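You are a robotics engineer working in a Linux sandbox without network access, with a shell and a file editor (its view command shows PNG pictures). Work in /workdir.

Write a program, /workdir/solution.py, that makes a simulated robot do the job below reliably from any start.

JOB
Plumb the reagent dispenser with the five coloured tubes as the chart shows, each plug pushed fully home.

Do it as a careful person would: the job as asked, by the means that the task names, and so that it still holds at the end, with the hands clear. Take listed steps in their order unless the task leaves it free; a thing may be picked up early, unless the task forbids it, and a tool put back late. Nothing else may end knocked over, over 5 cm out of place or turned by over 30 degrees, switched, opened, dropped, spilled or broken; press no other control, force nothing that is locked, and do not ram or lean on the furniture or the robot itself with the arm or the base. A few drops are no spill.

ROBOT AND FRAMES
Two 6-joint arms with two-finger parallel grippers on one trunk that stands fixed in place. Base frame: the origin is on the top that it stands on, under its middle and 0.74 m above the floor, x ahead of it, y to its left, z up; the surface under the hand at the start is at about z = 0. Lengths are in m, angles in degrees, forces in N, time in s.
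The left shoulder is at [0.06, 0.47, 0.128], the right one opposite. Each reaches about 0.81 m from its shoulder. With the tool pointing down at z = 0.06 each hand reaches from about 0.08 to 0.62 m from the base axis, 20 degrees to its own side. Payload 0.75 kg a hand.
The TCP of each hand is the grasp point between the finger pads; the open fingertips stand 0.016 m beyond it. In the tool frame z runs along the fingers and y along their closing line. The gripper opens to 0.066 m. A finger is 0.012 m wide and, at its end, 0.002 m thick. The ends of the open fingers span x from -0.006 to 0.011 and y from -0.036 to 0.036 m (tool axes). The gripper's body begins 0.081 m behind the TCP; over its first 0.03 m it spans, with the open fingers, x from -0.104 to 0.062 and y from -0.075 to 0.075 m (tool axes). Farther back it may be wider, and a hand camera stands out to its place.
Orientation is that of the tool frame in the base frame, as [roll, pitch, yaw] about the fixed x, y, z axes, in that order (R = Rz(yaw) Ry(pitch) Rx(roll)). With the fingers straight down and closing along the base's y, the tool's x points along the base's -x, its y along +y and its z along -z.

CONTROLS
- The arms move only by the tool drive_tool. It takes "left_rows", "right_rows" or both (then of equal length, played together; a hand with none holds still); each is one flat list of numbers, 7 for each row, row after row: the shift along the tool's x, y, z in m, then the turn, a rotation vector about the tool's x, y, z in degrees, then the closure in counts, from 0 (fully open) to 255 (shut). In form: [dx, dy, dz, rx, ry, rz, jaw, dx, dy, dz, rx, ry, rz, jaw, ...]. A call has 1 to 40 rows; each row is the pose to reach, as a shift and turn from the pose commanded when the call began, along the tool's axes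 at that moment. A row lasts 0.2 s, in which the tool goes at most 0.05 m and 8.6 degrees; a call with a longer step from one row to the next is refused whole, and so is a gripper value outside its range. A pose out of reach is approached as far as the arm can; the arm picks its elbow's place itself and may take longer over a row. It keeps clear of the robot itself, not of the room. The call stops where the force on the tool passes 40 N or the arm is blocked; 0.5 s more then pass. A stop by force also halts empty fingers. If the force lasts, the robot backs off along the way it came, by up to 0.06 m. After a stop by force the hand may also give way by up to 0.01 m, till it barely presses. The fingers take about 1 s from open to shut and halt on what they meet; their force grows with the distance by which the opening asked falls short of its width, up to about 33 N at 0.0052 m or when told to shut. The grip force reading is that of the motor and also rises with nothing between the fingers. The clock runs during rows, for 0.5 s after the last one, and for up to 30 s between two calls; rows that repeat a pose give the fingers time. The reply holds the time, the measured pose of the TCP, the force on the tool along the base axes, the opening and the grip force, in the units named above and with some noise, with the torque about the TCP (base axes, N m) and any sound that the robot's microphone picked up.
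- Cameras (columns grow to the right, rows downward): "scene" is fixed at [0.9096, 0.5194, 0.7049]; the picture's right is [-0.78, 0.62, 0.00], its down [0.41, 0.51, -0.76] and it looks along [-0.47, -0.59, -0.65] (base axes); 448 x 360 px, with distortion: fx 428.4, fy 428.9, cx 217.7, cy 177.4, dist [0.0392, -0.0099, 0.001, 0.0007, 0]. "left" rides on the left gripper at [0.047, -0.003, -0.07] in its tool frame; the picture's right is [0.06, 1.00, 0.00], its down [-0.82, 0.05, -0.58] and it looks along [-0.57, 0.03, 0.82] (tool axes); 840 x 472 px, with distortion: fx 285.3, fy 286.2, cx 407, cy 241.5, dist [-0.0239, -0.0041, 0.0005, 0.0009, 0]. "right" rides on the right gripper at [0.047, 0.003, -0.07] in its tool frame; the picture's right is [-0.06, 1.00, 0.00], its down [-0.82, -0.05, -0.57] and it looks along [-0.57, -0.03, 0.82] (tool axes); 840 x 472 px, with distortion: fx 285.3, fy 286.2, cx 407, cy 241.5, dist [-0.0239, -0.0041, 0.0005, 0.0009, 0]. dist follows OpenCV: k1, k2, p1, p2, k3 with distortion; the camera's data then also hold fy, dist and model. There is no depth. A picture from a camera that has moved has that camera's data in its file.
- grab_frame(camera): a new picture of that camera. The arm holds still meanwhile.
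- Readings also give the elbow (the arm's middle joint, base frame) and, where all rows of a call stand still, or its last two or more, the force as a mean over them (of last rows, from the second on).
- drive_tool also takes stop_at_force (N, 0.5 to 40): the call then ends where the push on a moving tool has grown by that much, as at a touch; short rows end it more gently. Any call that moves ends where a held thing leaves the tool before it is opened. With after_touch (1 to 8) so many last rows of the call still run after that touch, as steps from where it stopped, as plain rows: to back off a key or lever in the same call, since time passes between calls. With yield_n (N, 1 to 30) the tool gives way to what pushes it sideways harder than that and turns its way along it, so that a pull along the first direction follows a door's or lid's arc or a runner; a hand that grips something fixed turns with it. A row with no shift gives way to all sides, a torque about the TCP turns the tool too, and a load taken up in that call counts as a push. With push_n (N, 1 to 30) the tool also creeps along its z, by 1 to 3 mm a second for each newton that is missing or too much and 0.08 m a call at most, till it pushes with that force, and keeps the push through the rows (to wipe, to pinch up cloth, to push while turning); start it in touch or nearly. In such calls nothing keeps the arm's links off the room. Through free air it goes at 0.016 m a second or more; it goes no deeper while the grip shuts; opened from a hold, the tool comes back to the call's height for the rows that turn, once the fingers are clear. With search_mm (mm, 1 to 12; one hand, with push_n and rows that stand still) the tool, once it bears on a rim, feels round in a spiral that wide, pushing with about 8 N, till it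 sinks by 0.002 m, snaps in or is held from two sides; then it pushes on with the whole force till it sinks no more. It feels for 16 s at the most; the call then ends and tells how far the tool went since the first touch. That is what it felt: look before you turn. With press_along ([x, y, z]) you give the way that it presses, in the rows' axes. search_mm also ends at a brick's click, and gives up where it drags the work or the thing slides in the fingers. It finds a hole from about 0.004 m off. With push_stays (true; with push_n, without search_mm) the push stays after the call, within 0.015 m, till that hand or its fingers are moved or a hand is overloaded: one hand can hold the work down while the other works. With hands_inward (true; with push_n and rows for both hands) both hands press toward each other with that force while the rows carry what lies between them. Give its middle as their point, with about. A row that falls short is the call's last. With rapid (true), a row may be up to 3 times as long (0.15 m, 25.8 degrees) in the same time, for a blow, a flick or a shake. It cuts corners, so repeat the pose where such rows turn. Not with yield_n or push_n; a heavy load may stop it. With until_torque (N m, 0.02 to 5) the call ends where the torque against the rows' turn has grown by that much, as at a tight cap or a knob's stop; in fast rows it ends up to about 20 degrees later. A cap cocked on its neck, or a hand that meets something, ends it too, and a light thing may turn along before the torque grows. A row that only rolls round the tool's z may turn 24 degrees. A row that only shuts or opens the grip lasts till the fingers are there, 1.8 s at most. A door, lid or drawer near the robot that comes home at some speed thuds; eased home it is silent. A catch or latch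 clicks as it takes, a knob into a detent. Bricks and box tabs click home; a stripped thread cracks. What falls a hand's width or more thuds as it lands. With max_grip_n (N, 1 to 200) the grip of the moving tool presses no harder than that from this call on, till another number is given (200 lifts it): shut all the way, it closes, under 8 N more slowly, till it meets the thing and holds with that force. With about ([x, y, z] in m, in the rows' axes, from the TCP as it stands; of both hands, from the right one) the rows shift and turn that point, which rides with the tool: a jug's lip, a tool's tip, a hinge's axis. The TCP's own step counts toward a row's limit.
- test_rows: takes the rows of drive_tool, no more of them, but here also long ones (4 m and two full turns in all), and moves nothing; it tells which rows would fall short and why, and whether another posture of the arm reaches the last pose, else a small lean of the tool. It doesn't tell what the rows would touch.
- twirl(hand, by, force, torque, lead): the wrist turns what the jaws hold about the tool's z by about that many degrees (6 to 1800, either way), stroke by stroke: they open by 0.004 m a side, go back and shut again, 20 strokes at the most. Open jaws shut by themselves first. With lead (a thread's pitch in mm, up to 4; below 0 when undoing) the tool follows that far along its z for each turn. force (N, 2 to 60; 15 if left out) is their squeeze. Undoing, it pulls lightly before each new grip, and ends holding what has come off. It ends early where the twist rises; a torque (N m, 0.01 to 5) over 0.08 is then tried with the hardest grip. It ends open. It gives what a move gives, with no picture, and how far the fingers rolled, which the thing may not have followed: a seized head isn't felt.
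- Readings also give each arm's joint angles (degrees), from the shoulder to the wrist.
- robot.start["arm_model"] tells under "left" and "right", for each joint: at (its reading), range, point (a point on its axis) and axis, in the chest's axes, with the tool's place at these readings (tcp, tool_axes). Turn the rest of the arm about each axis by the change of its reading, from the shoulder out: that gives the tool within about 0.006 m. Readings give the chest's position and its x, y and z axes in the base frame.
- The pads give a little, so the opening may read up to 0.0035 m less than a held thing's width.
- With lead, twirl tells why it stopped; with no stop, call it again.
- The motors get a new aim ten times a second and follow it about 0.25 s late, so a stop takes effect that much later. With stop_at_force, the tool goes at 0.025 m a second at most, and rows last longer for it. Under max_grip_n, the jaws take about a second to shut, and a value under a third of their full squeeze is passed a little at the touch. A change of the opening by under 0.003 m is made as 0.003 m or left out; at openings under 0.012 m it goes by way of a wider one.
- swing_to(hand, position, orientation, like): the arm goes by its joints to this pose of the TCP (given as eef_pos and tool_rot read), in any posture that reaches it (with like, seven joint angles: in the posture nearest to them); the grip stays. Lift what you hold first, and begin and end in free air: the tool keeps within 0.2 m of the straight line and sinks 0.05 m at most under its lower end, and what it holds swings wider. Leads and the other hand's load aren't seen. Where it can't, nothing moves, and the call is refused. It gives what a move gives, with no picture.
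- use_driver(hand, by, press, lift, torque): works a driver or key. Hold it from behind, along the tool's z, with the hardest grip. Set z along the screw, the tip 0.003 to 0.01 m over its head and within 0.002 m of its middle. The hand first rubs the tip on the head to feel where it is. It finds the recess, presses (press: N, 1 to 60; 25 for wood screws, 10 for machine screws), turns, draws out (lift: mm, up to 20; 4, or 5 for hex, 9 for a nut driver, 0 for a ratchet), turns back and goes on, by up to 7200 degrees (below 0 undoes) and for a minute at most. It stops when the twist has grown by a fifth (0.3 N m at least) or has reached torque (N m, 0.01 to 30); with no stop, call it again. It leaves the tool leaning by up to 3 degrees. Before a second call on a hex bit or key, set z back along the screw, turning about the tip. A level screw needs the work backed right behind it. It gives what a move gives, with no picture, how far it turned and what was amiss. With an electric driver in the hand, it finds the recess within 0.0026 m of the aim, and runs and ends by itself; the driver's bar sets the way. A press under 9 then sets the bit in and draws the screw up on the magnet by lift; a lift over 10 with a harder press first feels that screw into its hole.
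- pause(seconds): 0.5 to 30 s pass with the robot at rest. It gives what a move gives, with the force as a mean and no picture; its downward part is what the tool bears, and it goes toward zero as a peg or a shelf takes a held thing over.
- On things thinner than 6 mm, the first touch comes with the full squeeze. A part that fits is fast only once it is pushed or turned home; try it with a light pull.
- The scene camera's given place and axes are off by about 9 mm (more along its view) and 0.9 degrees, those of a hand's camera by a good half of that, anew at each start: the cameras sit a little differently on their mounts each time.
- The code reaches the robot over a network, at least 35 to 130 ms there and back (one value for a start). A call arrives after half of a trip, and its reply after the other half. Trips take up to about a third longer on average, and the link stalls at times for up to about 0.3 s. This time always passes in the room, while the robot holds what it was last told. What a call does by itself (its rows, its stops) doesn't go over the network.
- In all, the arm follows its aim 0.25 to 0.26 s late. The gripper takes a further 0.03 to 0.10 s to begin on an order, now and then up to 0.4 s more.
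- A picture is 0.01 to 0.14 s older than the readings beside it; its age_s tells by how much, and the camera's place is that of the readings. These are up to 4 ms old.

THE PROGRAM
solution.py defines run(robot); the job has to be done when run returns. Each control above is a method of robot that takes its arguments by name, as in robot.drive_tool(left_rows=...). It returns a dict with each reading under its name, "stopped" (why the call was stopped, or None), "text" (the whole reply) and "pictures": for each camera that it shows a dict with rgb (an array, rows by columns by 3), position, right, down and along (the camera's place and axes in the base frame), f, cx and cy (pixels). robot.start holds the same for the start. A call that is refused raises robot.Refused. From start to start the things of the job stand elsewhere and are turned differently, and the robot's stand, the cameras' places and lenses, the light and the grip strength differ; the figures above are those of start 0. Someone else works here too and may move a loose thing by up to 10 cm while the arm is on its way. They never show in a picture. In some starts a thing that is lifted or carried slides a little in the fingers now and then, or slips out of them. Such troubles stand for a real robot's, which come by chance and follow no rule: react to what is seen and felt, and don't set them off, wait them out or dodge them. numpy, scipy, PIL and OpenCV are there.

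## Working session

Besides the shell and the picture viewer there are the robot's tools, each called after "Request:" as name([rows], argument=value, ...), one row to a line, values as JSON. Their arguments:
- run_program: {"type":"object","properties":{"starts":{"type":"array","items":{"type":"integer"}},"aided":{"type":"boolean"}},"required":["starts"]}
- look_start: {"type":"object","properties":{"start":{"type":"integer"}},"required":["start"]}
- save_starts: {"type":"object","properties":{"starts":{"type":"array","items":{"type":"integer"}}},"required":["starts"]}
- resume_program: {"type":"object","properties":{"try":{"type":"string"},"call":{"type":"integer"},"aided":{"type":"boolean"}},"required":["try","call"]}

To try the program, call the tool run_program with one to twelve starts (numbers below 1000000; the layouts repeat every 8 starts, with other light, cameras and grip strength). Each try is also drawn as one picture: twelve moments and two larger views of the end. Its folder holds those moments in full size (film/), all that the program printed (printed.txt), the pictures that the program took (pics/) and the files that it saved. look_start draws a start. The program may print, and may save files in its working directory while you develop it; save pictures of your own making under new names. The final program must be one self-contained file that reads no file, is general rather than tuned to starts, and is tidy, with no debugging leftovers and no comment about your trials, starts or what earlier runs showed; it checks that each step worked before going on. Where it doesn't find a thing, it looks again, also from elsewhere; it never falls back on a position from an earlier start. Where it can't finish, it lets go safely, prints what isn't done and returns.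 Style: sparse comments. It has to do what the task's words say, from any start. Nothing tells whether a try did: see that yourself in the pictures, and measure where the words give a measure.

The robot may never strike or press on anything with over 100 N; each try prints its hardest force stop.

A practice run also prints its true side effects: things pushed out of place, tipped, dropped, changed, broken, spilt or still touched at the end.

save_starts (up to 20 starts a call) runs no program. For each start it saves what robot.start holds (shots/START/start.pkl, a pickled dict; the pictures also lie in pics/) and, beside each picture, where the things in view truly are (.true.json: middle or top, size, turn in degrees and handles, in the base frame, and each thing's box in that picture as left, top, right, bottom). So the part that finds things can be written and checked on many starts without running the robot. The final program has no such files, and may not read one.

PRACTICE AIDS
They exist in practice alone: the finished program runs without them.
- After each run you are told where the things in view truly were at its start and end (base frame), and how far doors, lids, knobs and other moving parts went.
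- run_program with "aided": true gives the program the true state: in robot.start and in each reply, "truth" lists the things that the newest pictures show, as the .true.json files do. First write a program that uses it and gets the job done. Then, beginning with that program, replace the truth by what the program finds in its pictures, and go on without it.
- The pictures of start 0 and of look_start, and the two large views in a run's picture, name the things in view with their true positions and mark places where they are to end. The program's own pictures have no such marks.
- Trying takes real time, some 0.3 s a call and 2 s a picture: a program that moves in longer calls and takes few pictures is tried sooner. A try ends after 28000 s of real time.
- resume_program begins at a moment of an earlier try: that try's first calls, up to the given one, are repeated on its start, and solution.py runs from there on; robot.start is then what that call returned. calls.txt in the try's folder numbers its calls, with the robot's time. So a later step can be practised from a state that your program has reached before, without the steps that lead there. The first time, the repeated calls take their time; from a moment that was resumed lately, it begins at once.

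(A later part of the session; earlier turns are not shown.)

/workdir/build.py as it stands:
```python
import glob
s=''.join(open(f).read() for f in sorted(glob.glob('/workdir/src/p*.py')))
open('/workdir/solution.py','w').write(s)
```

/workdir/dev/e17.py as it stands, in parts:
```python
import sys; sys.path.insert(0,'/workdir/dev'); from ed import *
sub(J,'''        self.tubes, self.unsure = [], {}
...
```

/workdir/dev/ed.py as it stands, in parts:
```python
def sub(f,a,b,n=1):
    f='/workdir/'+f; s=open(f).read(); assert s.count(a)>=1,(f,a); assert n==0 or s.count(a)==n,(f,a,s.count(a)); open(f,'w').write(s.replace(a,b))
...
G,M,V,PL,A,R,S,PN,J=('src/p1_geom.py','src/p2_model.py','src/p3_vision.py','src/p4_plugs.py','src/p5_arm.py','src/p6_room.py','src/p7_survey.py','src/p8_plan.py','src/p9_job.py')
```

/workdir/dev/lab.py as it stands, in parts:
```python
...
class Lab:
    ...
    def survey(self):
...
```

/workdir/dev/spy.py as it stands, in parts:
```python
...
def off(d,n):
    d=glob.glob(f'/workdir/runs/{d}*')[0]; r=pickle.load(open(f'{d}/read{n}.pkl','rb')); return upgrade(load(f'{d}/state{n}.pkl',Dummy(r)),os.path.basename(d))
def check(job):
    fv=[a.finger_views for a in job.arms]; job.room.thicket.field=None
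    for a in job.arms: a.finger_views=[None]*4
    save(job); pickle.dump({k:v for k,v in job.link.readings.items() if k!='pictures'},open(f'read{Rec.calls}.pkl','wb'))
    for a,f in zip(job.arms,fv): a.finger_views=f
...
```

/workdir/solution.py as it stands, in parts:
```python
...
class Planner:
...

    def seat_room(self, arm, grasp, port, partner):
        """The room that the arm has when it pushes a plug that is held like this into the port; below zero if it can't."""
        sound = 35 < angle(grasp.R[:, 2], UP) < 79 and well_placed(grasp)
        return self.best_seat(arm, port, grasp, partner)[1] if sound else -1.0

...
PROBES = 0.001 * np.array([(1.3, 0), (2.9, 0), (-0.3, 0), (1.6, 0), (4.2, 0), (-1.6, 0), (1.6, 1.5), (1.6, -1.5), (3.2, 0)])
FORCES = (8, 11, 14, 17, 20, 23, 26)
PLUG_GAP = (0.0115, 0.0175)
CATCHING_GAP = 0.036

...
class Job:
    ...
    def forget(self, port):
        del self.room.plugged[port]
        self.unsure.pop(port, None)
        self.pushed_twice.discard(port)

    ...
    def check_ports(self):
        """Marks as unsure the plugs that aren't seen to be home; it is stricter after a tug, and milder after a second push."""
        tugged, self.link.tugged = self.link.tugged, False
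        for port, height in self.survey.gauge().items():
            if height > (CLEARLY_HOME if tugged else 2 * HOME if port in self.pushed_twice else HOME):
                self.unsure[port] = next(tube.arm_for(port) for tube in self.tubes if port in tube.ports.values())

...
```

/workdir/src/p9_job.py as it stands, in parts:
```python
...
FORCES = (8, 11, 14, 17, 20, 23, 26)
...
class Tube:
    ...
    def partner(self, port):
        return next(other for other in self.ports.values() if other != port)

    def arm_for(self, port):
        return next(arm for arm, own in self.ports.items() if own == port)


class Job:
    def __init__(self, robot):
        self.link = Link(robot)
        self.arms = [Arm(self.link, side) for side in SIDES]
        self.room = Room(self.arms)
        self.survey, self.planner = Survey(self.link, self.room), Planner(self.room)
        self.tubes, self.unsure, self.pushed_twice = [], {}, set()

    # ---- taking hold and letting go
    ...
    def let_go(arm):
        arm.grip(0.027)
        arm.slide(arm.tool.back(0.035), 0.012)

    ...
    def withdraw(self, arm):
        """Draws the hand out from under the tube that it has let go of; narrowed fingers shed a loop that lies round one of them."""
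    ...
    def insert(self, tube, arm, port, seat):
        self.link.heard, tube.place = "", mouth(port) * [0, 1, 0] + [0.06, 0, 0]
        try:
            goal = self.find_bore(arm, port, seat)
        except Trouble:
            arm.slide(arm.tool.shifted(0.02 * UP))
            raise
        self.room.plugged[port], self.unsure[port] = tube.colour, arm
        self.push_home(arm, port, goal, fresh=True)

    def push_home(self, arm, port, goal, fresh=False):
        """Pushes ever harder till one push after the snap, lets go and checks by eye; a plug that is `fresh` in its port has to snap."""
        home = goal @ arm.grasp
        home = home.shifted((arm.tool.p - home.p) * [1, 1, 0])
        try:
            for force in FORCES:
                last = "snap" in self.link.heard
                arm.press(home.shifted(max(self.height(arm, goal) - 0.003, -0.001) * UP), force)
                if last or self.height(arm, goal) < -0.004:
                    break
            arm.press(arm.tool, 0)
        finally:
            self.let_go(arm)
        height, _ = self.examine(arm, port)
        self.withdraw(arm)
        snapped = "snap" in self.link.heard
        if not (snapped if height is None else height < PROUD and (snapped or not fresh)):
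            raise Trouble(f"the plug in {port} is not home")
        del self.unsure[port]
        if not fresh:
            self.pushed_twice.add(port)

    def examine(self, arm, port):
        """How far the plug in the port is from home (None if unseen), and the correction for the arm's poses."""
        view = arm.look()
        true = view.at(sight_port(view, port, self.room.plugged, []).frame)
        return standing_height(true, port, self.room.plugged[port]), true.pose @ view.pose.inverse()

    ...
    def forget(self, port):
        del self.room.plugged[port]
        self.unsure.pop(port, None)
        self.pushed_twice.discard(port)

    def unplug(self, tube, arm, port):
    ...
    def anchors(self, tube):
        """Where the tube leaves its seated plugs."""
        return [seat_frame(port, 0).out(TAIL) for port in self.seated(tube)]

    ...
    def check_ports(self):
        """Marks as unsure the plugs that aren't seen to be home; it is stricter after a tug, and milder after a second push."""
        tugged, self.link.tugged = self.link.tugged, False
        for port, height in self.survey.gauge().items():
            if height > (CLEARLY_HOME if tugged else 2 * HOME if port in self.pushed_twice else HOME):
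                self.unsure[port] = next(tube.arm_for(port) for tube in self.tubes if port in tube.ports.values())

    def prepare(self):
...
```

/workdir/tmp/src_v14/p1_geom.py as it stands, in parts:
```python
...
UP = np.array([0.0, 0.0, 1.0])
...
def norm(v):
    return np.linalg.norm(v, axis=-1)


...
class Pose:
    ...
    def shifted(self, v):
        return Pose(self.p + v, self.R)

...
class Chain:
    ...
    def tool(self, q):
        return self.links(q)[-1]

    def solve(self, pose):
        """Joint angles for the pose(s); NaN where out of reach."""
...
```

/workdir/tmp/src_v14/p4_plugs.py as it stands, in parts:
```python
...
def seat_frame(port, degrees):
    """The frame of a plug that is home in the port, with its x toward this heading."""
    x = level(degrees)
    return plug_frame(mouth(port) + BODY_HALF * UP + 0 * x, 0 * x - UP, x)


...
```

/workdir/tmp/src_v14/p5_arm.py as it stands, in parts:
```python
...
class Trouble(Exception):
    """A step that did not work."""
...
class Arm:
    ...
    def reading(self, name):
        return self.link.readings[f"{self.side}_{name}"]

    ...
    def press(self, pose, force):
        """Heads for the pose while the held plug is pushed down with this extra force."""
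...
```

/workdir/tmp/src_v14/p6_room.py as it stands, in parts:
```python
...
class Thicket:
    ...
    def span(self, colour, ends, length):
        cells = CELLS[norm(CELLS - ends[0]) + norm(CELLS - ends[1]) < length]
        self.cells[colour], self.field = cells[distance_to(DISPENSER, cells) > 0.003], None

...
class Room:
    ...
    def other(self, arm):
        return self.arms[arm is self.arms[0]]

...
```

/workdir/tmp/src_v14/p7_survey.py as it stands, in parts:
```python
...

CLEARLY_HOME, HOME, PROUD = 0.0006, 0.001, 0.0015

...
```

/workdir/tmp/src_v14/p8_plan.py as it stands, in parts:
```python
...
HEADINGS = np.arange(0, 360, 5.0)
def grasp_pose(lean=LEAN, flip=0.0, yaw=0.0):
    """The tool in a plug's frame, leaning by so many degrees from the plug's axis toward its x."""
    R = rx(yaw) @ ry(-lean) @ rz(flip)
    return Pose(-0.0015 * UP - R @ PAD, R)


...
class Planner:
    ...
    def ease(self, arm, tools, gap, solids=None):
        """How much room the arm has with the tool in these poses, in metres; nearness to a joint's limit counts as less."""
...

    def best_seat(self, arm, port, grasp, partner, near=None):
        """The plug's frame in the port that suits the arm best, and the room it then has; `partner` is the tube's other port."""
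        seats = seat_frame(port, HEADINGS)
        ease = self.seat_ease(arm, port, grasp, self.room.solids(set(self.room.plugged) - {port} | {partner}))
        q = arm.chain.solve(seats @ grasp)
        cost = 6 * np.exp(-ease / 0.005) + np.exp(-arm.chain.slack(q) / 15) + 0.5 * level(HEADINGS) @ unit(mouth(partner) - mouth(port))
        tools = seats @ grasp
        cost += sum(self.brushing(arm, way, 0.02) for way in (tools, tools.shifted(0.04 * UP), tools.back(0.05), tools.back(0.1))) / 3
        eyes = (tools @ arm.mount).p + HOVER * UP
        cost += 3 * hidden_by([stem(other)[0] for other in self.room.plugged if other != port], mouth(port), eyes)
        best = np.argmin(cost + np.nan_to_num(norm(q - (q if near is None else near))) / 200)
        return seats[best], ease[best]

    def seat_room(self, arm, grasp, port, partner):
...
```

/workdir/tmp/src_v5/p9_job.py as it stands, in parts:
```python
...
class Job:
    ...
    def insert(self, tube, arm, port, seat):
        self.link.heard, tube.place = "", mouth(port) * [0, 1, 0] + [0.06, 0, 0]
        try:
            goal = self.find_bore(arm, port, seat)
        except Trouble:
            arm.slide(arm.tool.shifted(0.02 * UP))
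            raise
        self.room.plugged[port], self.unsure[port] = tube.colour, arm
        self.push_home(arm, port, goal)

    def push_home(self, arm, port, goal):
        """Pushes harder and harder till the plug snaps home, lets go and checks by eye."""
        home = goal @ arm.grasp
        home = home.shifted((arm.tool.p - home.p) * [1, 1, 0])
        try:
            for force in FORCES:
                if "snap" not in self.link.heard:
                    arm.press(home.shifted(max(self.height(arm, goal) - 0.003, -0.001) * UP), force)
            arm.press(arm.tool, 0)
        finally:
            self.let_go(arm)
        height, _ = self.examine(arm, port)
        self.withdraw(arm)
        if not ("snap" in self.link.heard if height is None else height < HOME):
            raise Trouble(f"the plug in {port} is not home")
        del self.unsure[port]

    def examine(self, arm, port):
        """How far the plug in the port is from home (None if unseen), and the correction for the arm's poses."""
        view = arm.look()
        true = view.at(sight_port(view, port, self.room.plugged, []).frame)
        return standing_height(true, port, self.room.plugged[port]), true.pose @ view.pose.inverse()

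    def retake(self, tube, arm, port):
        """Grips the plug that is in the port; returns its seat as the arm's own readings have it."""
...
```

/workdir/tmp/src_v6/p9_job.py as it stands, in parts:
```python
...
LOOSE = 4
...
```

View /workdir/tmp/m1.png

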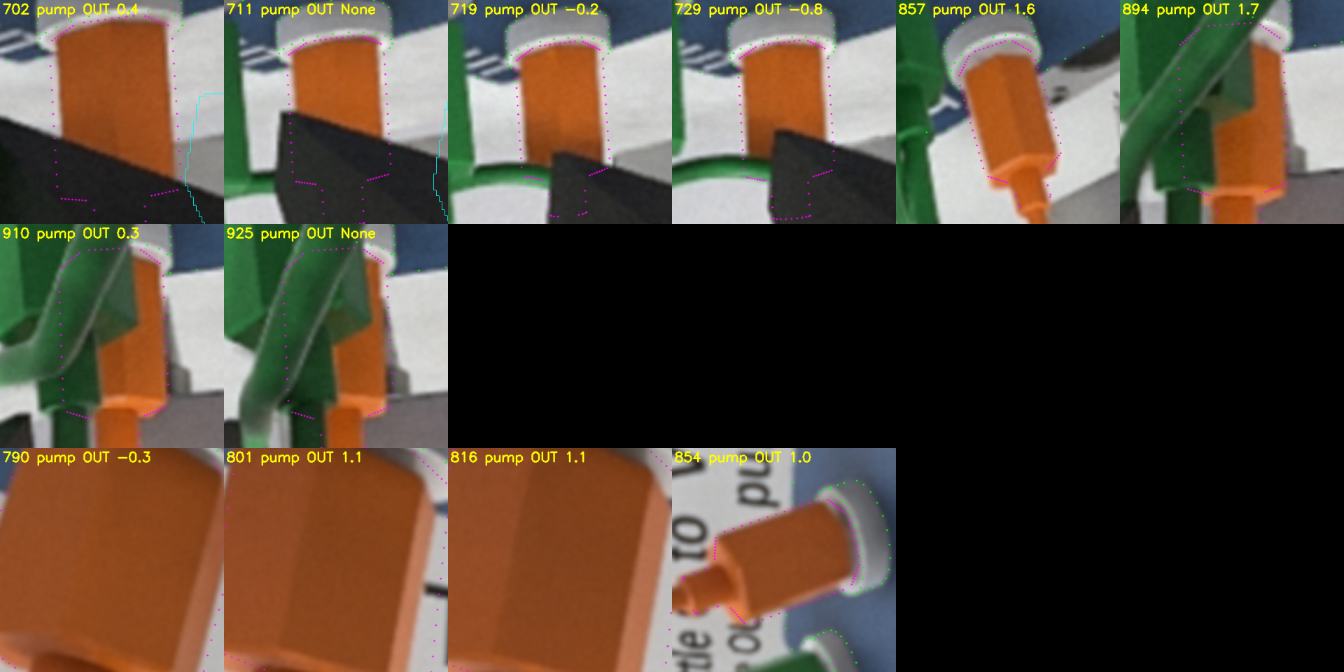

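View /workdir/tmp/m.png

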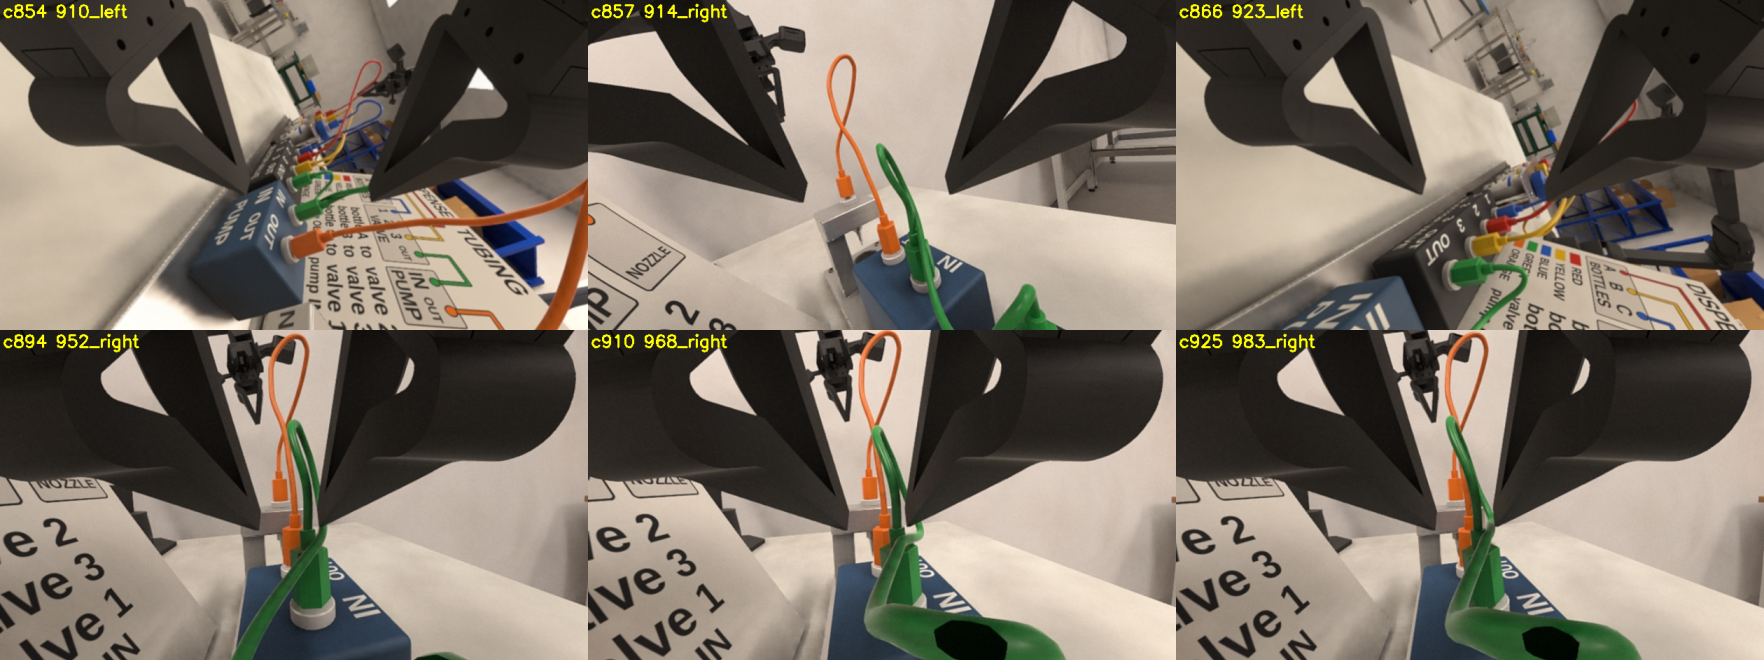

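```bash
cd /workdir; cat > dev/e18.py <<'E'
import sys; sys.path.insert(0,'/workdir/dev'); from ed import *
sub(S,'CLEARLY_HOME, HOME, PROUD = 0.0006, 0.001, 0.0015','CLEARLY_HOME, HOME, PROUD, LOOSE = 0.0006, 0.001, 0.0015, 0.0022')
sub(J,'''        self.tubes, self.unsure, self.pushed_twice = [], {}, set()
''','''        self.tubes, self.unsure, self.snapped, self.pushed_again = [], {}, set(), set()
''')
sub(J,'self.push_home(arm, port, goal, fresh=True)','self.push_home(arm, port, goal)')
s=open(J if J.startswith('/') else '/workdir/src/'+J).read()
a=s.index('    def push_home'); b=s.index('    def examine')
sub(J,s[a:b],'''    def push_home(self, arm, port, goal):
        """Pushes ever harder till one push after the snap, lets go and checks by eye; the better the signs, the milder the check."""
        home = goal @ arm.grasp
        home = home.shifted((arm.tool.p - home.p) * [1, 1, 0])
        with contextlib.suppress(Trouble):
            for force in FORCES:
                last = "snap" in self.link.heard
                arm.press(home.shifted(max(self.height(arm, goal) - 0.003, -0.001) * UP), force)
                if last or self.height(arm, goal) < -0.004 or norm(np.array(arm.reading("wrist_force"))) > 36:
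                    break
            arm.press(arm.tool, 0)
        if port in self.snapped:
            self.pushed_again.add(port)
        elif "snap" in self.link.heard:
            self.snapped.add(port)
        self.let_go(arm)
        height, _ = self.examine(arm, port)
        self.withdraw(arm)
        limit = LOOSE if port in self.pushed_again else PROUD if port in self.snapped else CLEARLY_HOME
        if not (port in self.snapped if height is None else height < limit):
            raise Trouble(f"the plug in {port} is not home")
        del self.unsure[port]

''')
sub(J,'''        self.pushed_twice.discard(port)
''','''        self.snapped.discard(port)
        self.pushed_again.discard(port)
''')
sub(J,'2 * HOME if port in self.pushed_twice else HOME','LOOSE if port in self.pushed_again else HOME')
sub(PN,'''    def best_seat(self, arm, port, grasp, partner, near=None):
        """The plug's frame in the port that suits the arm best, and the room it then has; `partner` is the tube's other port."""
        seats''','''    def seat_costs(self, arm, port, grasp, partner):
        """For each of HEADINGS, what speaks against it and the room that the arm has; `partner` is the tube's other port."""
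        seats''')
sub(PN,'''        best = np.argmin(cost + np.nan_to_num(norm(q - (q if near is None else near))) / 200)
        return seats[best], ease[best]
''','''        return cost, ease

    def best_seat(self, arm, port, grasp, partner, near=None):
        """The plug's frame in the port that suits the arm best, and the room it then has."""
        seats, (cost, ease) = seat_frame(port, HEADINGS), self.seat_costs(arm, port, grasp, partner)
        q = arm.chain.solve(seats @ grasp)
        best = np.argmin(cost + np.nan_to_num(norm(q - (q if near is None else near))) / 200)
        return seats[best], ease[best]

    def handier(self, own, port, partner):
        """The arm for a plug that is in the port: its own one, unless the other clearly gets at it better."""
        return min(self.arms, key=lambda arm: self.seat_costs(arm, port, grasp_pose(), partner)[0].min() - (arm is own))
''')
sub(J,'''                self.unsure[port] = next(tube.arm_for(port) for tube in self.tubes if port in tube.ports.values())
''','''                tube = next(tube for tube in self.tubes if port in tube.ports.values())
                self.unsure[port] = self.planner.handier(tube.arm_for(port), port, tube.partner(port))
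''')
E
cat dev/ed.py; python dev/e18.py && python build.py && python dev/lint.py; grep -n "def slack" -A4 src/*.py; grep -n "def norm" -A3 src/*.py; ls runs/06[34]*/state*.pkl | sort -V | awk -F/ '{last[$2]=$3} END{for(k in last) print k,last[k]}'
```

```text
def sub(f,a,b,n=1):
    f='/workdir/'+f; s=open(f).read(); assert s.count(a)>=1,(f,a); assert n==0 or s.count(a)==n,(f,a,s.count(a)); open(f,'w').write(s.replace(a,b))
def cut(f,a,b=None,new=''):
    f='/workdir/'+f; s=open(f).read(); i=s.index(a); j=s.index(b,i) if b else len(s); open(f,'w').write(s[:i]+new+s[j:])
G,M,V,PL,A,R,S,PN,J=('src/p1_geom.py','src/p2_model.py','src/p3_vision.py','src/p4_plugs.py','src/p5_arm.py','src/p6_room.py','src/p7_survey.py','src/p8_plan.py','src/p9_job.py')
src/p1_geom.py:289:    def slack(self, q):
src/p1_geom.py-290-        """Degrees to the nearest joint limit; a wrist near full reach or near the shoulder's axis counts as near a limit."""
src/p1_geom.py-291-        wrist = self.shoulder.into(self.links(q)[2])
src/p1_geom.py-292-        out = np.sum(wrist * level(self.sign * q[..., 0]), -1)
src/p1_geom.py-293-        reach = 400 * np.minimum(LONGEST_REACH - norm(wrist), out - 0.06)
src/p1_geom.py:26:def norm(v):
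src/p1_geom.py-27-    return np.linalg.norm(v, axis=-1)
src/p1_geom.py-28-
src/p1_geom.py-29-
064_start104 state939.pkl
063_start103 state701.pkl
064_start105 state772.pkl
063_start95 state620.pkl
064_start106 state1235.pkl
063_start96 state735.pkl
064_start107 state645.pkl
064_start108 state790.pkl
063_start98 state696.pkl
064_start109 state805.pkl
063_start99 state679.pkl
064_start110 state822.pkl
063_start100 state694.pkl
063_start101 state957.pkl
Traceback (most recent call last):
  File "/workdir/dev/e18.py", line 7, in <module>
    s=open(J if J.startswith('/') else '/workdir/src/'+J).read()
      ~~~~^^^^^^^^^^^^^^^^^^^^^^^^^^^^^^^^^^^^^^^^^^^^^^^
FileNotFoundError: [Errno 2] No such file or directory: '/workdir/src/src/p9_job.py'
```

```bash
cd /workdir; cp tmp/src_v14/*.py src/; sed -i "s#s=open(J if J.startswith('/') else '/workdir/src/'+J).read()#s=open('/workdir/'+J).read()#; s/norm(np.array(arm.reading(\"wrist_force\")))/norm(arm.reading(\"wrist_force\"))/" dev/e18.py; python dev/e18.py && python build.py && python dev/lint.py; cd dev; cat > k43.py <<'E'
from spy import *
for d,n in (('064_start104',939),('064_start105',772),('064_start107',645),('064_start108',790),('063_start99',679),('064_start110',822)):
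    job=off(d,n); print(d,len(job.room.plugged),list(job.room.thicket.cells))
    for t in job.tubes:
        for port in t.ports.values(): job.room.plugged.setdefault(port,t.colour)
        if t.colour not in job.room.thicket.cells: job.room.thicket.span(t.colour,job.anchors(t),t.between_tails)
    for t in job.tubes:
        for own,port in t.ports.items():
            out=[]
            for arm in (own,job.room.other(own)):
                c,e=job.planner.seat_costs(arm,port,grasp_pose(),t.partner(port)); k=np.argmin(c); out.append(f'{arm.side[0]} cost {c[k]:.1f} ease {e[k]*1e3:.0f} hd {HEADINGS[k]}')
            h=job.planner.handier(own,port,t.partner(port))
            if h is not own or np.isnan(c).any() or 'pump' in port: print('  ',port,out,'SWAP'*(h is not own))
E
python k43.py
```

```text
unused arg chart_marks _
['                print(f"{tube.colour} tube: {trouble}")', '        print(f"Stopped: {trouble}")', '    print(f"Not plumbed: {\', \'.join(missing)}" if missing else "All five tubes are plumbed.")']
longest 177
064_start104 9 ['orange', 'blue', 'red', 'yellow']
   pump OUT ['r cost 54.0 ease 3 hd 205.0', 'l cost 26.5 ease 10 hd 25.0'] SWAP
   valve 1 ['l cost 37.3 ease -5 hd 150.0', 'r cost 6.9 ease 4 hd 185.0'] SWAP
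   valve 2 ['l cost 53.0 ease -4 hd 150.0', 'r cost 14.9 ease 5 hd 195.0'] SWAP
   valve 3 ['l cost 74.5 ease -4 hd 145.0', 'r cost 29.8 ease 2 hd 200.0'] SWAP
   valve OUT ['l cost 67.3 ease 1 hd 140.0', 'r cost 46.9 ease 2 hd 200.0'] SWAP
   pump IN ['r cost 54.9 ease 11 hd 205.0', 'l cost 42.3 ease 3 hd 25.0'] SWAP
064_start105 9 ['orange', 'blue', 'red', 'green']
   pump OUT ['r cost 55.5 ease -5 hd 315.0', 'l cost 1.7 ease 16 hd 170.0'] SWAP
   bottle C ['r cost 52.4 ease 20 hd 205.0', 'l cost 46.4 ease 0 hd 15.0'] SWAP
   pump IN ['l cost 1.7 ease 13 hd 180.0', 'r cost 31.6 ease 17 hd 325.0'] 
   valve OUT ['r cost 47.9 ease 5 hd 345.0', 'l cost 10.1 ease 11 hd 145.0'] SWAP
064_start107 6 ['orange', 'blue', 'red']
   pump OUT ['r cost 64.5 ease -2 hd 215.0', 'l cost 21.4 ease 6 hd 30.0'] SWAP
   valve 1 ['l cost 80.7 ease -2 hd 150.0', 'r cost 79.0 ease 1 hd 190.0'] SWAP
   pump IN ['r cost 57.2 ease 11 hd 215.0', 'l cost 41.1 ease 3 hd 25.0'] SWAP
064_start108 9 ['orange', 'blue', 'red', 'yellow']
   pump OUT ['r cost 86.2 ease -2 hd 255.0', 'l cost 21.4 ease 6 hd 30.0'] SWAP
   valve 1 ['l cost 64.0 ease -7 hd 135.0', 'r cost 37.6 ease -7 hd 335.0'] SWAP
   valve 2 ['l cost 80.5 ease -7 hd 140.0', 'r cost 26.3 ease -4 hd 215.0'] SWAP
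   valve 3 ['l cost 81.2 ease -6 hd 40.0', 'r cost 34.0 ease -4 hd 215.0'] SWAP
   pump IN ['r cost 58.6 ease 7 hd 225.0', 'l cost 41.2 ease 3 hd 25.0'] SWAP
   valve OUT ['l cost 59.6 ease 11 hd 35.0', 'r cost 52.1 ease -5 hd 215.0'] SWAP
063_start99 9 ['orange', 'blue', 'red', 'yellow']
   pump OUT ['r cost 67.4 ease -2 hd 215.0', 'l cost 20.6 ease 6 hd 30.0'] SWAP
   valve 1 ['l cost 34.0 ease -4 hd 150.0', 'r cost 7.6 ease 1 hd 190.0'] SWAP
   valve 2 ['l cost 47.8 ease -2 hd 150.0', 'r cost 14.6 ease 2 hd 200.0'] SWAP
   valve 3 ['l cost 65.7 ease -2 hd 150.0', 'r cost 30.0 ease 0 hd 205.0'] SWAP
   valve OUT ['l cost 57.5 ease -4 hd 30.0', 'r cost 46.5 ease -2 hd 230.0'] SWAP
   pump IN ['r cost 57.9 ease 12 hd 215.0', 'l cost 39.0 ease 5 hd 20.0'] SWAP
064_start110 9 ['orange', 'blue', 'red', 'green']
   pump OUT ['r cost 45.1 ease -5 hd 315.0', 'l cost 1.7 ease 16 hd 170.0'] SWAP
   pump IN ['l cost 1.9 ease 13 hd 0.0', 'r cost 25.8 ease 17 hd 325.0'] 
   valve OUT ['r cost 49.0 ease 5 hd 345.0', 'l cost 10.6 ease 11 hd 35.0'] SWAP
```

```bash
cd /workdir; cat > dev/e19.py <<'E'
import sys; sys.path.insert(0,'/workdir/dev'); from ed import *
cut(PN,'    def handier','    def seat_room','''    def handier(self, own, port, partner):
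        """The arm for a plug that is in the port: its own one, unless the other has the room and clearly gets at it better."""
        other = self.room.other(own)
        (own_cost, own_ease), (cost, ease) = (min(zip(*self.seat_costs(arm, port, grasp_pose(), partner))) for arm in (own, other))
        return other if cost < own_cost - 1 and ease > min(own_ease, 0.003) else own

''')
sub(J,'norm(arm.reading("wrist_force")) > 36','norm(arm.reading("wrist_force")) > BELOW_STOP')
sub(J,'''FORCES = (8, 11, 14, 17, 20, 23, 26)
''','''FORCES = (8, 11, 14, 17, 20, 23, 26)
BELOW_STOP = 37
''')
E
python dev/e19.py && python build.py && python dev/lint.py; cd dev; python k43.py | head -16; cat > k44.py <<'E'
from spy import *
job=off('064_start110',822); job.snapped,job.pushed_again=set(),set(); arm=job.arms[0]; port='pump OUT'
class A:
    grasp=grasp_pose(); tool=seat_frame(port,0)@grasp_pose()
    def press(s,p,f):
        log.append(f)
        if f==snap: job.link.heard+='heard: a snap'
        if f==stop: raise Trouble('stop')
    def reading(s,n): return [0,0,log[-1]+extra]
job.height=lambda a,g:0.; job.let_go=lambda a:None; job.withdraw=lambda a:None
for keep,snap,stop,extra,h in ((0,14,99,5,.0003),(1,99,26,5,None),(1,99,99,16,.0018),(1,99,99,5,.003),(0,99,99,5,.0012),(1,14,99,5,.0012),(0,99,99,5,None)):
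    if not keep: job.room.plugged[port]='orange'; job.forget(port)
    job.unsure[port]=arm; job.link.heard=''; log=[]; job.examine=lambda a,p:(h,None)
    try: job.push_home(A(),port,seat_frame(port,0)); r='home'
    except Trouble as e: r=e
    print(log,h,r,job.snapped,job.pushed_again)
job.room.plugged[port]='orange'; job.survey.gauge=lambda:{port:.003}; job.check_ports(); print({p:a.side for p,a in job.unsure.items()})
E
python k44.py; cd ..; diff tmp/solution_v13.py solution.py; cp solution.py tmp/solution_v15.py; cp -r src tmp/src_v15
```

```text
unused arg chart_marks _
['                print(f"{tube.colour} tube: {trouble}")', '        print(f"Stopped: {trouble}")', '    print(f"Not plumbed: {\', \'.join(missing)}" if missing else "All five tubes are plumbed.")']
longest 177
064_start104 9 ['orange', 'blue', 'red', 'yellow']
   pump OUT ['r cost 54.0 ease 3 hd 205.0', 'l cost 26.5 ease 10 hd 25.0'] SWAP
   valve 1 ['l cost 37.3 ease -5 hd 150.0', 'r cost 6.9 ease 4 hd 185.0'] SWAP
   valve 2 ['l cost 53.0 ease -4 hd 150.0', 'r cost 14.9 ease 5 hd 195.0'] SWAP
   valve 3 ['l cost 74.5 ease -4 hd 145.0', 'r cost 29.8 ease 2 hd 200.0'] SWAP
   valve OUT ['l cost 67.3 ease 1 hd 140.0', 'r cost 46.9 ease 2 hd 200.0'] SWAP
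   pump IN ['r cost 54.9 ease 11 hd 205.0', 'l cost 42.3 ease 3 hd 25.0'] 
064_start105 9 ['orange', 'blue', 'red', 'green']
   pump OUT ['r cost 55.5 ease -5 hd 315.0', 'l cost 1.7 ease 16 hd 170.0'] SWAP
   pump IN ['l cost 1.7 ease 13 hd 180.0', 'r cost 31.6 ease 17 hd 325.0'] 
   valve OUT ['r cost 47.9 ease 5 hd 345.0', 'l cost 10.1 ease 11 hd 145.0'] SWAP
064_start107 6 ['orange', 'blue', 'red']
   pump OUT ['r cost 64.5 ease -2 hd 215.0', 'l cost 21.4 ease 6 hd 30.0'] SWAP
   valve 1 ['l cost 80.7 ease -2 hd 150.0', 'r cost 79.0 ease 1 hd 190.0'] SWAP
   pump IN ['r cost 57.2 ease 11 hd 215.0', 'l cost 41.1 ease 3 hd 25.0'] 
064_start108 9 ['orange', 'blue', 'red', 'yellow']
[8, 11, 14, 17, 0] 0.0003 home {'pump OUT'} set()
[8, 11, 14, 17, 20, 23, 26] None home {'pump OUT'} {'pump OUT'}
[8, 11, 14, 17, 20, 23, 0] 0.0018 home {'pump OUT'} {'pump OUT'}
[8, 11, 14, 17, 20, 23, 26, 0] 0.003 the plug in pump OUT is not home {'pump OUT'} {'pump OUT'}
[8, 11, 14, 17, 20, 23, 26, 0] 0.0012 the plug in pump OUT is not home set() set()
[8, 11, 14, 17, 0] 0.0012 home {'pump OUT'} set()
[8, 11, 14, 17, 20, 23, 26, 0] None the plug in pump OUT is not home set() set()
{'pump OUT': 'left'}
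1488c1488
< CLEARLY_HOME, HOME, PROUD = 0.0006, 0.001, 0.0015
---
> CLEARLY_HOME, HOME, PROUD, LOOSE = 0.0006, 0.001, 0.0015, 0.0022
1782,1783c1782,1783
<     def best_seat(self, arm, port, grasp, partner, near=None):
<         """The plug's frame in the port that suits the arm best, and the room it then has; `partner` is the tube's other port."""
---
>     def seat_costs(self, arm, port, grasp, partner):
>         """For each of HEADINGS, what speaks against it and the room that the arm has; `partner` is the tube's other port."""
1791a1792,1797
>         return cost, ease
> 
>     def best_seat(self, arm, port, grasp, partner, near=None):
>         """The plug's frame in the port that suits the arm best, and the room it then has."""
>         seats, (cost, ease) = seat_frame(port, HEADINGS), self.seat_costs(arm, port, grasp, partner)
>         q = arm.chain.solve(seats @ grasp)
1794a1801,1806
>     def handier(self, own, port, partner):
>         """The arm for a plug that is in the port: its own one, unless the other has the room and clearly gets at it better."""
>         other = self.room.other(own)
>         (own_cost, own_ease), (cost, ease) = (min(zip(*self.seat_costs(arm, port, grasp_pose(), partner))) for arm in (own, other))
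>         return other if cost < own_cost - 1 and ease > min(own_ease, 0.003) else own
> 
1977a1990
> BELOW_STOP = 37
2007c2020
<         self.tubes, self.unsure = [], {}
---
>         self.tubes, self.unsure, self.snapped, self.pushed_again = [], {}, set(), set()
2432c2445
<         self.push_home(arm, port, goal, fresh=True)
---
>         self.push_home(arm, port, goal)
2434,2435c2447,2448
<     def push_home(self, arm, port, goal, fresh=False):
<         """Pushes ever harder till one push after the snap, lets go and checks by eye; a plug that is `fresh` in its port has to snap."""
---
>     def push_home(self, arm, port, goal):
>         """Pushes ever harder till one push after the snap, lets go and checks by eye; the better the signs, the milder the check."""
2438c2451
<         try:
---
>         with contextlib.suppress(Trouble):
2442c2455
<                 if last or self.height(arm, goal) < -0.004:
---
>                 if last or self.height(arm, goal) < -0.004 or norm(arm.reading("wrist_force")) > BELOW_STOP:
2445,2446c2458,2462
<         finally:
<             self.let_go(arm)
---
>         if port in self.snapped:
>             self.pushed_again.add(port)
>         elif "snap" in self.link.heard:
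>             self.snapped.add(port)
>         self.let_go(arm)
2449,2450c2465,2466
<         snapped = "snap" in self.link.heard
<         if not (snapped if height is None else height < PROUD and (snapped or not fresh)):
---
>         limit = LOOSE if port in self.pushed_again else PROUD if port in self.snapped else CLEARLY_HOME
>         if not (port in self.snapped if height is None else height < limit):
2484a2501,2502
>         self.snapped.discard(port)
>         self.pushed_again.discard(port)
2597,2598c2615,2616
<         """Marks as unsure the plugs that aren't seen to be home; it is stricter after a tug."""
<         limit, self.link.tugged = CLEARLY_HOME if self.link.tugged else HOME, False
---
>         """Marks as unsure the plugs that aren't seen to be home; it is stricter after a tug, and milder after a second push."""
>         tugged, self.link.tugged = self.link.tugged, False
2600,2601c2618,2620
<             if height > limit:
<                 self.unsure[port] = next(tube.arm_for(port) for tube in self.tubes if port in tube.ports.values())
---
>             if height > (CLEARLY_HOME if tugged else LOOSE if port in self.pushed_again else HOME):
>                 tube = next(tube for tube in self.tubes if port in tube.ports.values())
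>                 self.unsure[port] = self.planner.handier(tube.arm_for(port), port, tube.partner(port))
```

Request:
run_program(starts=[125,126,127,128,129,130,131])

```text
start 125: the program ran to its end; ended at 1451 s after 930 calls; force stops 1, the hardest at 40 N; side effects: none; picture: runs/069_start125/film.png
truly, at the start (base frame, m): red tube middle [0.478, -0.282, 0.003]; red plug middle [0.487, -0.159, 0.007], turned -74.0 degrees; red plug middle [0.451, -0.161, 0.007], turned -74.0 degrees; yellow tube middle [0.5, 0.025, 0.003]; yellow plug middle [0.508, -0.09, 0.007], turned -127.0 degrees; yellow plug middle [0.465, -0.093, 0.007], turned -97.0 degrees; blue tube middle [0.583, 0.234, 0.003]; blue plug middle [0.605, 0.148, 0.007], turned -84.0 degrees; blue plug middle [0.569, 0.146, 0.007], turned -83.0 degrees; green tube middle [0.575, 0.033, 0.003]; green plug middle [0.535, -0.049, 0.007], turned -123.0 degrees; green plug middle [0.49, 0.011, 0.007], turned 52.0 degrees; orange tube middle [0.566, -0.215, 0.003]; orange plug middle [0.58, -0.127, 0.007], turned -82.0 degrees; orange plug middle [0.544, -0.129, 0.007], turned -85.0 degrees; dye bottle middle [0.375, -0.225, 0.064], turned 90.0 degrees
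truly, at the end (base frame, m): red tube middle [0.425, -0.164, 0.156]; red plug middle [0.375, -0.293, 0.129], turned -88.0 degrees; red plug middle [0.375, -0.036, 0.07], turned -130.0 degrees; yellow tube middle [0.375, -0.122, 0.139]; yellow plug middle [0.375, -0.225, 0.129], turned -104.0 degrees; yellow plug middle [0.375, 0.0, 0.07], turned -139.0 degrees; blue tube middle [0.376, -0.139, 0.122]; blue plug middle [0.375, -0.156, 0.129], turned -66.0 degrees; blue plug middle [0.375, -0.072, 0.07], turned -111.0 degrees; green tube middle [0.362, 0.07, 0.087]; green plug middle [0.375, 0.102, 0.082], turned -62.0 degrees; green plug middle [0.375, 0.036, 0.07], turned -57.0 degrees; orange tube middle [0.4, 0.194, 0.118]; orange plug middle [0.375, 0.222, 0.116], turned -91.0 degrees; orange plug middle [0.375, 0.142, 0.082], turned -99.0 degrees; buffer bottle middle [0.375, -0.292, 0.064], turned 90.0 degrees
green tube: the plug moves away from the hand
green tube: the plug in pump IN is not home
All five tubes are plumbed.

start 126: the program ran to its end; ended at 965 s after 672 calls; force stops 0; side effects: none; picture: runs/069_start126/film.png
truly, at the start (base frame, m): red tube middle [0.257, -0.205, 0.003]; red plug middle [0.249, -0.079, 0.007], turned -96.0 degrees; red plug middle [0.213, -0.093, 0.007], turned -87.0 degrees; yellow tube middle [0.263, 0.14, 0.003]; yellow plug middle [0.242, 0.024, 0.007], turned -66.0 degrees; yellow plug middle [0.209, 0.033, 0.007], turned -129.0 degrees; blue tube middle [0.329, 0.246, 0.004]; blue plug middle [0.32, 0.152, 0.007], turned -105.0 degrees; blue plug middle [0.262, 0.185, 0.011], turned 168.0 degrees; green tube middle [0.303, 0.082, 0.003]; green plug middle [0.32, 0.001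, 0.007], turned -132.0 degrees; green plug middle [0.285, -0.001, 0.007], turned -91.0 degrees; orange tube middle [0.268, -0.218, 0.006]; orange plug middle [0.307, -0.14, 0.007], turned 83.0 degrees; orange plug middle [0.272, -0.128, 0.007], turned 77.0 degrees; rinse bottle middle [0.125, -0.107, 0.064], turned 90.0 degrees
truly, at the end (base frame, m): red tube middle [0.168, -0.102, 0.166]; red plug middle [0.125, -0.243, 0.129], turned -65.0 degrees; red plug middle [0.125, 0.014, 0.07], turned -97.0 degrees; yellow tube middle [0.172, -0.066, 0.161]; yellow plug middle [0.125, 0.05, 0.07], turned 174.0 degrees; yellow plug middle [0.125, -0.175, 0.129], turned -164.0 degrees; blue tube middle [0.133, -0.046, 0.174]; blue plug middle [0.125, -0.022, 0.07], turned -125.0 degrees; blue plug middle [0.125, -0.107, 0.129], turned -88.0 degrees; green tube middle [0.155, 0.121, 0.133]; green plug middle [0.125, 0.086, 0.07], turned -116.0 degrees; green plug middle [0.125, 0.152, 0.082], turned 0.0 degrees; orange tube middle [0.131, 0.218, 0.178]; orange plug middle [0.125, 0.192, 0.082], turned -76.0 degrees; orange plug middle [0.125, 0.272, 0.116], turned -130.0 degrees; buffer bottle middle [0.125, -0.243, 0.064], turned 90.0 degrees
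All five tubes are plumbed.

start 127: the program ran to its end; ended at 1005 s after 680 calls; force stops 0; side effects: none; picture: runs/069_start127/film.png
truly, at the start (base frame, m): red tube middle [0.201, -0.162, 0.003]; red plug middle [0.239, -0.047, 0.007], turned -106.0 degrees; red plug middle [0.204, -0.037, 0.007], turned -100.0 degrees; yellow tube middle [0.258, 0.144, 0.003]; yellow plug middle [0.252, 0.024, 0.007], turned -100.0 degrees; yellow plug middle [0.217, 0.033, 0.007], turned -108.0 degrees; blue tube middle [0.296, 0.29, 0.003]; blue plug middle [0.344, 0.215, 0.007], turned -66.0 degrees; blue plug middle [0.31, 0.202, 0.007], turned -65.0 degrees; green tube middle [0.344, 0.052, 0.003]; green plug middle [0.333, -0.032, 0.007], turned -108.0 degrees; green plug middle [0.299, -0.019, 0.007], turned -99.0 degrees; orange tube middle [0.346, -0.198, 0.003]; orange plug middle [0.316, -0.114, 0.007], turned -50.0 degrees; orange plug middle [0.285, -0.133, 0.007], turned -55.0 degrees; rinse bottle middle [0.125, -0.107, 0.064], turned 90.0 degrees
truly, at the end (base frame, m): red tube middle [0.087, -0.105, 0.161]; red plug middle [0.125, -0.242, 0.129], turned -69.0 degrees; red plug middle [0.125, 0.014, 0.07], turned -117.0 degrees; yellow tube middle [0.113, -0.052, 0.199]; yellow plug middle [0.125, 0.05, 0.07], turned -179.0 degrees; yellow plug middle [0.126, -0.175, 0.129], turned -169.0 degrees; blue tube middle [0.132, -0.043, 0.173]; blue plug middle [0.125, -0.022, 0.07], turned -124.0 degrees; blue plug middle [0.126, -0.107, 0.129], turned -64.0 degrees; green tube middle [0.146, 0.124, 0.138]; green plug middle [0.125, 0.086, 0.07], turned -115.0 degrees; green plug middle [0.125, 0.152, 0.082], turned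 5.0 degrees; orange tube middle [0.148, 0.246, 0.117]; orange plug middle [0.125, 0.192, 0.082], turned -71.0 degrees; buffer bottle middle [0.125, -0.243, 0.064], turned 88.0 degrees; dye bottle middle [0.126, -0.175, 0.064], turned 90.0 degrees
yellow tube: the plug in bottle B is not home
All five tubes are plumbed.

start 128: the program ran to its end; ended at 1640 s after 1067 calls; force stops 0; side effects: none; picture: runs/069_start128/film.png
truly, at the start (base frame, m): red tube middle [0.557, -0.225, 0.005]; red plug middle [0.486, -0.119, 0.008], turned -143.0 degrees; red plug middle [0.468, -0.147, 0.007], turned 134.0 degrees; yellow tube middle [0.462, 0.119, 0.003]; yellow plug middle [0.506, 0.009, 0.007], turned -62.0 degrees; yellow plug middle [0.471, 0.001, 0.007], turned -86.0 degrees; blue tube middle [0.562, 0.24, 0.003]; blue plug middle [0.581, 0.153, 0.007], turned -86.0 degrees; blue plug middle [0.545, 0.153, 0.007], turned -86.0 degrees; green tube middle [0.56, 0.034, 0.003]; green plug middle [0.587, -0.045, 0.007], turned -82.0 degrees; green plug middle [0.551, -0.049, 0.007], turned -72.0 degrees; orange tube middle [0.555, -0.241, 0.006]; orange plug middle [0.6, -0.163, 0.008], turned 153.0 degrees; orange plug middle [0.566, -0.154, 0.008], turned 158.0 degrees; tubing chart middle [0.193, 0.145, 0.133], turned 80.0 degrees
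truly, at the end (base frame, m): red tube middle [0.408, -0.159, 0.166]; red plug middle [0.375, -0.293, 0.129], turned -61.0 degrees; red plug middle [0.375, -0.036, 0.07], turned -175.0 degrees; yellow tube middle [0.371, -0.113, 0.143]; yellow plug middle [0.375, 0.0, 0.07], turned 5.0 degrees; yellow plug middle [0.375, -0.225, 0.129], turned -38.0 degrees; blue tube middle [0.397, -0.129, 0.121]; blue plug middle [0.375, -0.157, 0.129], turned -80.0 degrees; blue plug middle [0.375, -0.072, 0.07], turned -86.0 degrees; green tube middle [0.357, 0.076, 0.091]; green plug middle [0.375, 0.036, 0.07], turned 49.0 degrees; green plug middle [0.375, 0.102, 0.082], turned 34.0 degrees; orange tube middle [0.403, 0.186, 0.126]; orange plug middle [0.375, 0.222, 0.116], turned -69.0 degrees; orange plug middle [0.375, 0.142, 0.082], turned -3.0 degrees; buffer bottle middle [0.375, -0.293, 0.064], turned 90.0 degrees
red tube: the plug in valve 2 is not home
green tube: the plug moves away from the hand
All five tubes are plumbed.

start 129: the program ran to its end; ended at 1012 s after 672 calls; force stops 0; side effects: none; picture: runs/069_start129/film.png
truly, at the start (base frame, m): red tube middle [0.206, -0.223, 0.004]; red plug middle [0.25, -0.11, 0.007], turned -17.0 degrees; red plug middle [0.219, -0.098, 0.007], turned -13.0 degrees; yellow tube middle [0.262, 0.153, 0.003]; yellow plug middle [0.252, 0.033, 0.007], turned -48.0 degrees; yellow plug middle [0.219, 0.048, 0.007], turned -128.0 degrees; blue tube middle [0.327, 0.29, 0.003]; blue plug middle [0.333, 0.202, 0.007], turned -93.0 degrees; blue plug middle [0.298, 0.207, 0.007], turned -144.0 degrees; green tube middle [0.268, 0.033, 0.003]; green plug middle [0.243, -0.032, 0.007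], turned -37.0 degrees; green plug middle [0.207, -0.025, 0.007], turned -123.0 degrees; orange tube middle [0.279, -0.289, 0.003]; orange plug middle [0.322, -0.211, 0.007], turned -96.0 degrees; orange plug middle [0.296, -0.204, 0.007], turned -120.0 degrees; rinse bottle middle [0.125, -0.107, 0.064], turned 90.0 degrees
truly, at the end (base frame, m): red tube middle [0.124, -0.101, 0.177]; red plug middle [0.125, -0.243, 0.129], turned -77.0 degrees; red plug middle [0.125, 0.014, 0.07], turned -96.0 degrees; yellow tube middle [0.136, -0.067, 0.149]; yellow plug middle [0.126, -0.175, 0.129], turned -91.0 degrees; yellow plug middle [0.125, 0.05, 0.07], turned -173.0 degrees; blue tube middle [0.129, -0.043, 0.173]; blue plug middle [0.125, -0.022, 0.07], turned -125.0 degrees; blue plug middle [0.125, -0.107, 0.129], turned -67.0 degrees; green tube middle [0.097, 0.111, 0.134]; green plug middle [0.125, 0.152, 0.082], turned 2.0 degrees; green plug middle [0.125, 0.086, 0.07], turned -31.0 degrees; orange tube middle [0.131, 0.217, 0.178]; orange plug middle [0.125, 0.192, 0.082], turned -59.0 degrees; orange plug middle [0.125, 0.272, 0.116], turned -131.0 degrees; buffer bottle middle [0.125, -0.243, 0.064], turned 90.0 degrees
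All five tubes are plumbed.

start 130: the program ran to its end; ended at 1098 s after 730 calls; force stops 0; side effects: none; picture: runs/069_start130/film.png
truly, at the start (base frame, m): red tube middle [0.478, -0.254, 0.003]; red plug middle [0.501, -0.132, 0.007], turned -81.0 degrees; red plug middle [0.465, -0.131, 0.007], turned -81.0 degrees; yellow tube middle [0.48, 0.136, 0.003]; yellow plug middle [0.51, 0.022, 0.007], turned -68.0 degrees; yellow plug middle [0.475, 0.018, 0.007], turned -93.0 degrees; blue tube middle [0.556, 0.274, 0.003]; blue plug middle [0.562, 0.186, 0.007], turned -94.0 degrees; blue plug middle [0.527, 0.191, 0.007], turned -94.0 degrees; green tube middle [0.584, -0.021, 0.003]; green plug middle [0.574, -0.105, 0.007], turned -107.0 degrees; green plug middle [0.54, -0.093, 0.007], turned -98.0 degrees; orange tube middle [0.604, -0.29, 0.003]; orange plug middle [0.592, -0.202, 0.007], turned -63.0 degrees; orange plug middle [0.558, -0.214, 0.007], turned -67.0 degrees; rinse bottle middle [0.375, -0.157, 0.064], turned 90.0 degrees
truly, at the end (base frame, m): red tube middle [0.418, -0.159, 0.173]; red plug middle [0.375, -0.293, 0.129], turned -90.0 degrees; red plug middle [0.375, -0.036, 0.07], turned -131.0 degrees; yellow tube middle [0.42, -0.105, 0.167]; yellow plug middle [0.375, 0.0, 0.07], turned -130.0 degrees; yellow plug middle [0.375, -0.225, 0.129], turned -90.0 degrees; blue tube middle [0.383, -0.091, 0.168]; blue plug middle [0.375, -0.072, 0.07], turned -95.0 degrees; blue plug middle [0.375, -0.157, 0.129], turned -5.0 degrees; green tube middle [0.395, 0.065, 0.147]; green plug middle [0.375, 0.102, 0.082], turned 26.0 degrees; green plug middle [0.375, 0.036, 0.07], turned 39.0 degrees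; orange tube middle [0.397, 0.185, 0.117]; orange plug middle [0.375, 0.222, 0.116], turned -99.0 degrees; orange plug middle [0.375, 0.142, 0.082], turned -90.0 degrees; buffer bottle middle [0.375, -0.293, 0.064], turned 90.0 degrees
All five tubes are plumbed.

start 131: the program ran to its end; ended at 1097 s after 733 calls; force stops 0; side effects: none; picture: runs/069_start131/film.png
truly, at the start (base frame, m): red tube middle [0.484, -0.176, 0.003]; red plug middle [0.508, -0.055, 0.007], turned -81.0 degrees; red plug middle [0.472, -0.053, 0.007], turned -81.0 degrees; yellow tube middle [0.495, 0.207, 0.003]; yellow plug middle [0.494, 0.086, 0.007], turned -153.0 degrees; yellow plug middle [0.461, 0.099, 0.007], turned -173.0 degrees; blue tube middle [0.544, 0.256, 0.003]; blue plug middle [0.559, 0.169, 0.007], turned -88.0 degrees; blue plug middle [0.523, 0.17, 0.007], turned -88.0 degrees; green tube middle [0.566, 0.011, 0.003]; green plug middle [0.582, -0.072, 0.007], turned -90.0 degrees; green plug middle [0.546, -0.07, 0.007], turned -81.0 degrees; orange tube middle [0.564, -0.338, 0.003]; orange plug middle [0.567, -0.25, 0.007], turned -74.0 degrees; orange plug middle [0.532, -0.256, 0.007], turned -77.0 degrees; tubing chart middle [0.188, 0.148, 0.133], turned 89.0 degrees
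truly, at the end (base frame, m): red tube middle [0.42, -0.157, 0.173]; red plug middle [0.375, -0.292, 0.129], turned -88.0 degrees; red plug middle [0.375, -0.036, 0.07], turned -131.0 degrees; yellow tube middle [0.419, -0.109, 0.174]; yellow plug middle [0.375, 0.0, 0.07], turned -40.0 degrees; yellow plug middle [0.375, -0.225, 0.129], turned -86.0 degrees; blue tube middle [0.383, -0.094, 0.169]; blue plug middle [0.375, -0.072, 0.07], turned -78.0 degrees; blue plug middle [0.375, -0.156, 0.129], turned -44.0 degrees; green tube middle [0.381, 0.093, 0.138]; green plug middle [0.375, 0.036, 0.07], turned -51.0 degrees; green plug middle [0.375, 0.102, 0.082], turned 52.0 degrees; orange tube middle [0.386, 0.149, 0.156]; orange plug middle [0.375, 0.143, 0.082], turned -80.0 degrees; orange plug middle [0.375, 0.222, 0.116], turned -142.0 degrees; buffer bottle middle [0.375, -0.293, 0.064], turned 90.0 degrees
All five tubes are plumbed.
```

Request:
save_starts(starts=[121,127,125])

```text
shots/121: start.pkl, pics/000_scene.true.json, pics/000_right.true.json, pics/000_left.true.json
shots/127: start.pkl, pics/000_scene.true.json, pics/000_right.true.json, pics/000_left.true.json
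shots/125: start.pkl, pics/000_scene.true.json, pics/000_right.true.json, pics/000_left.true.json
```

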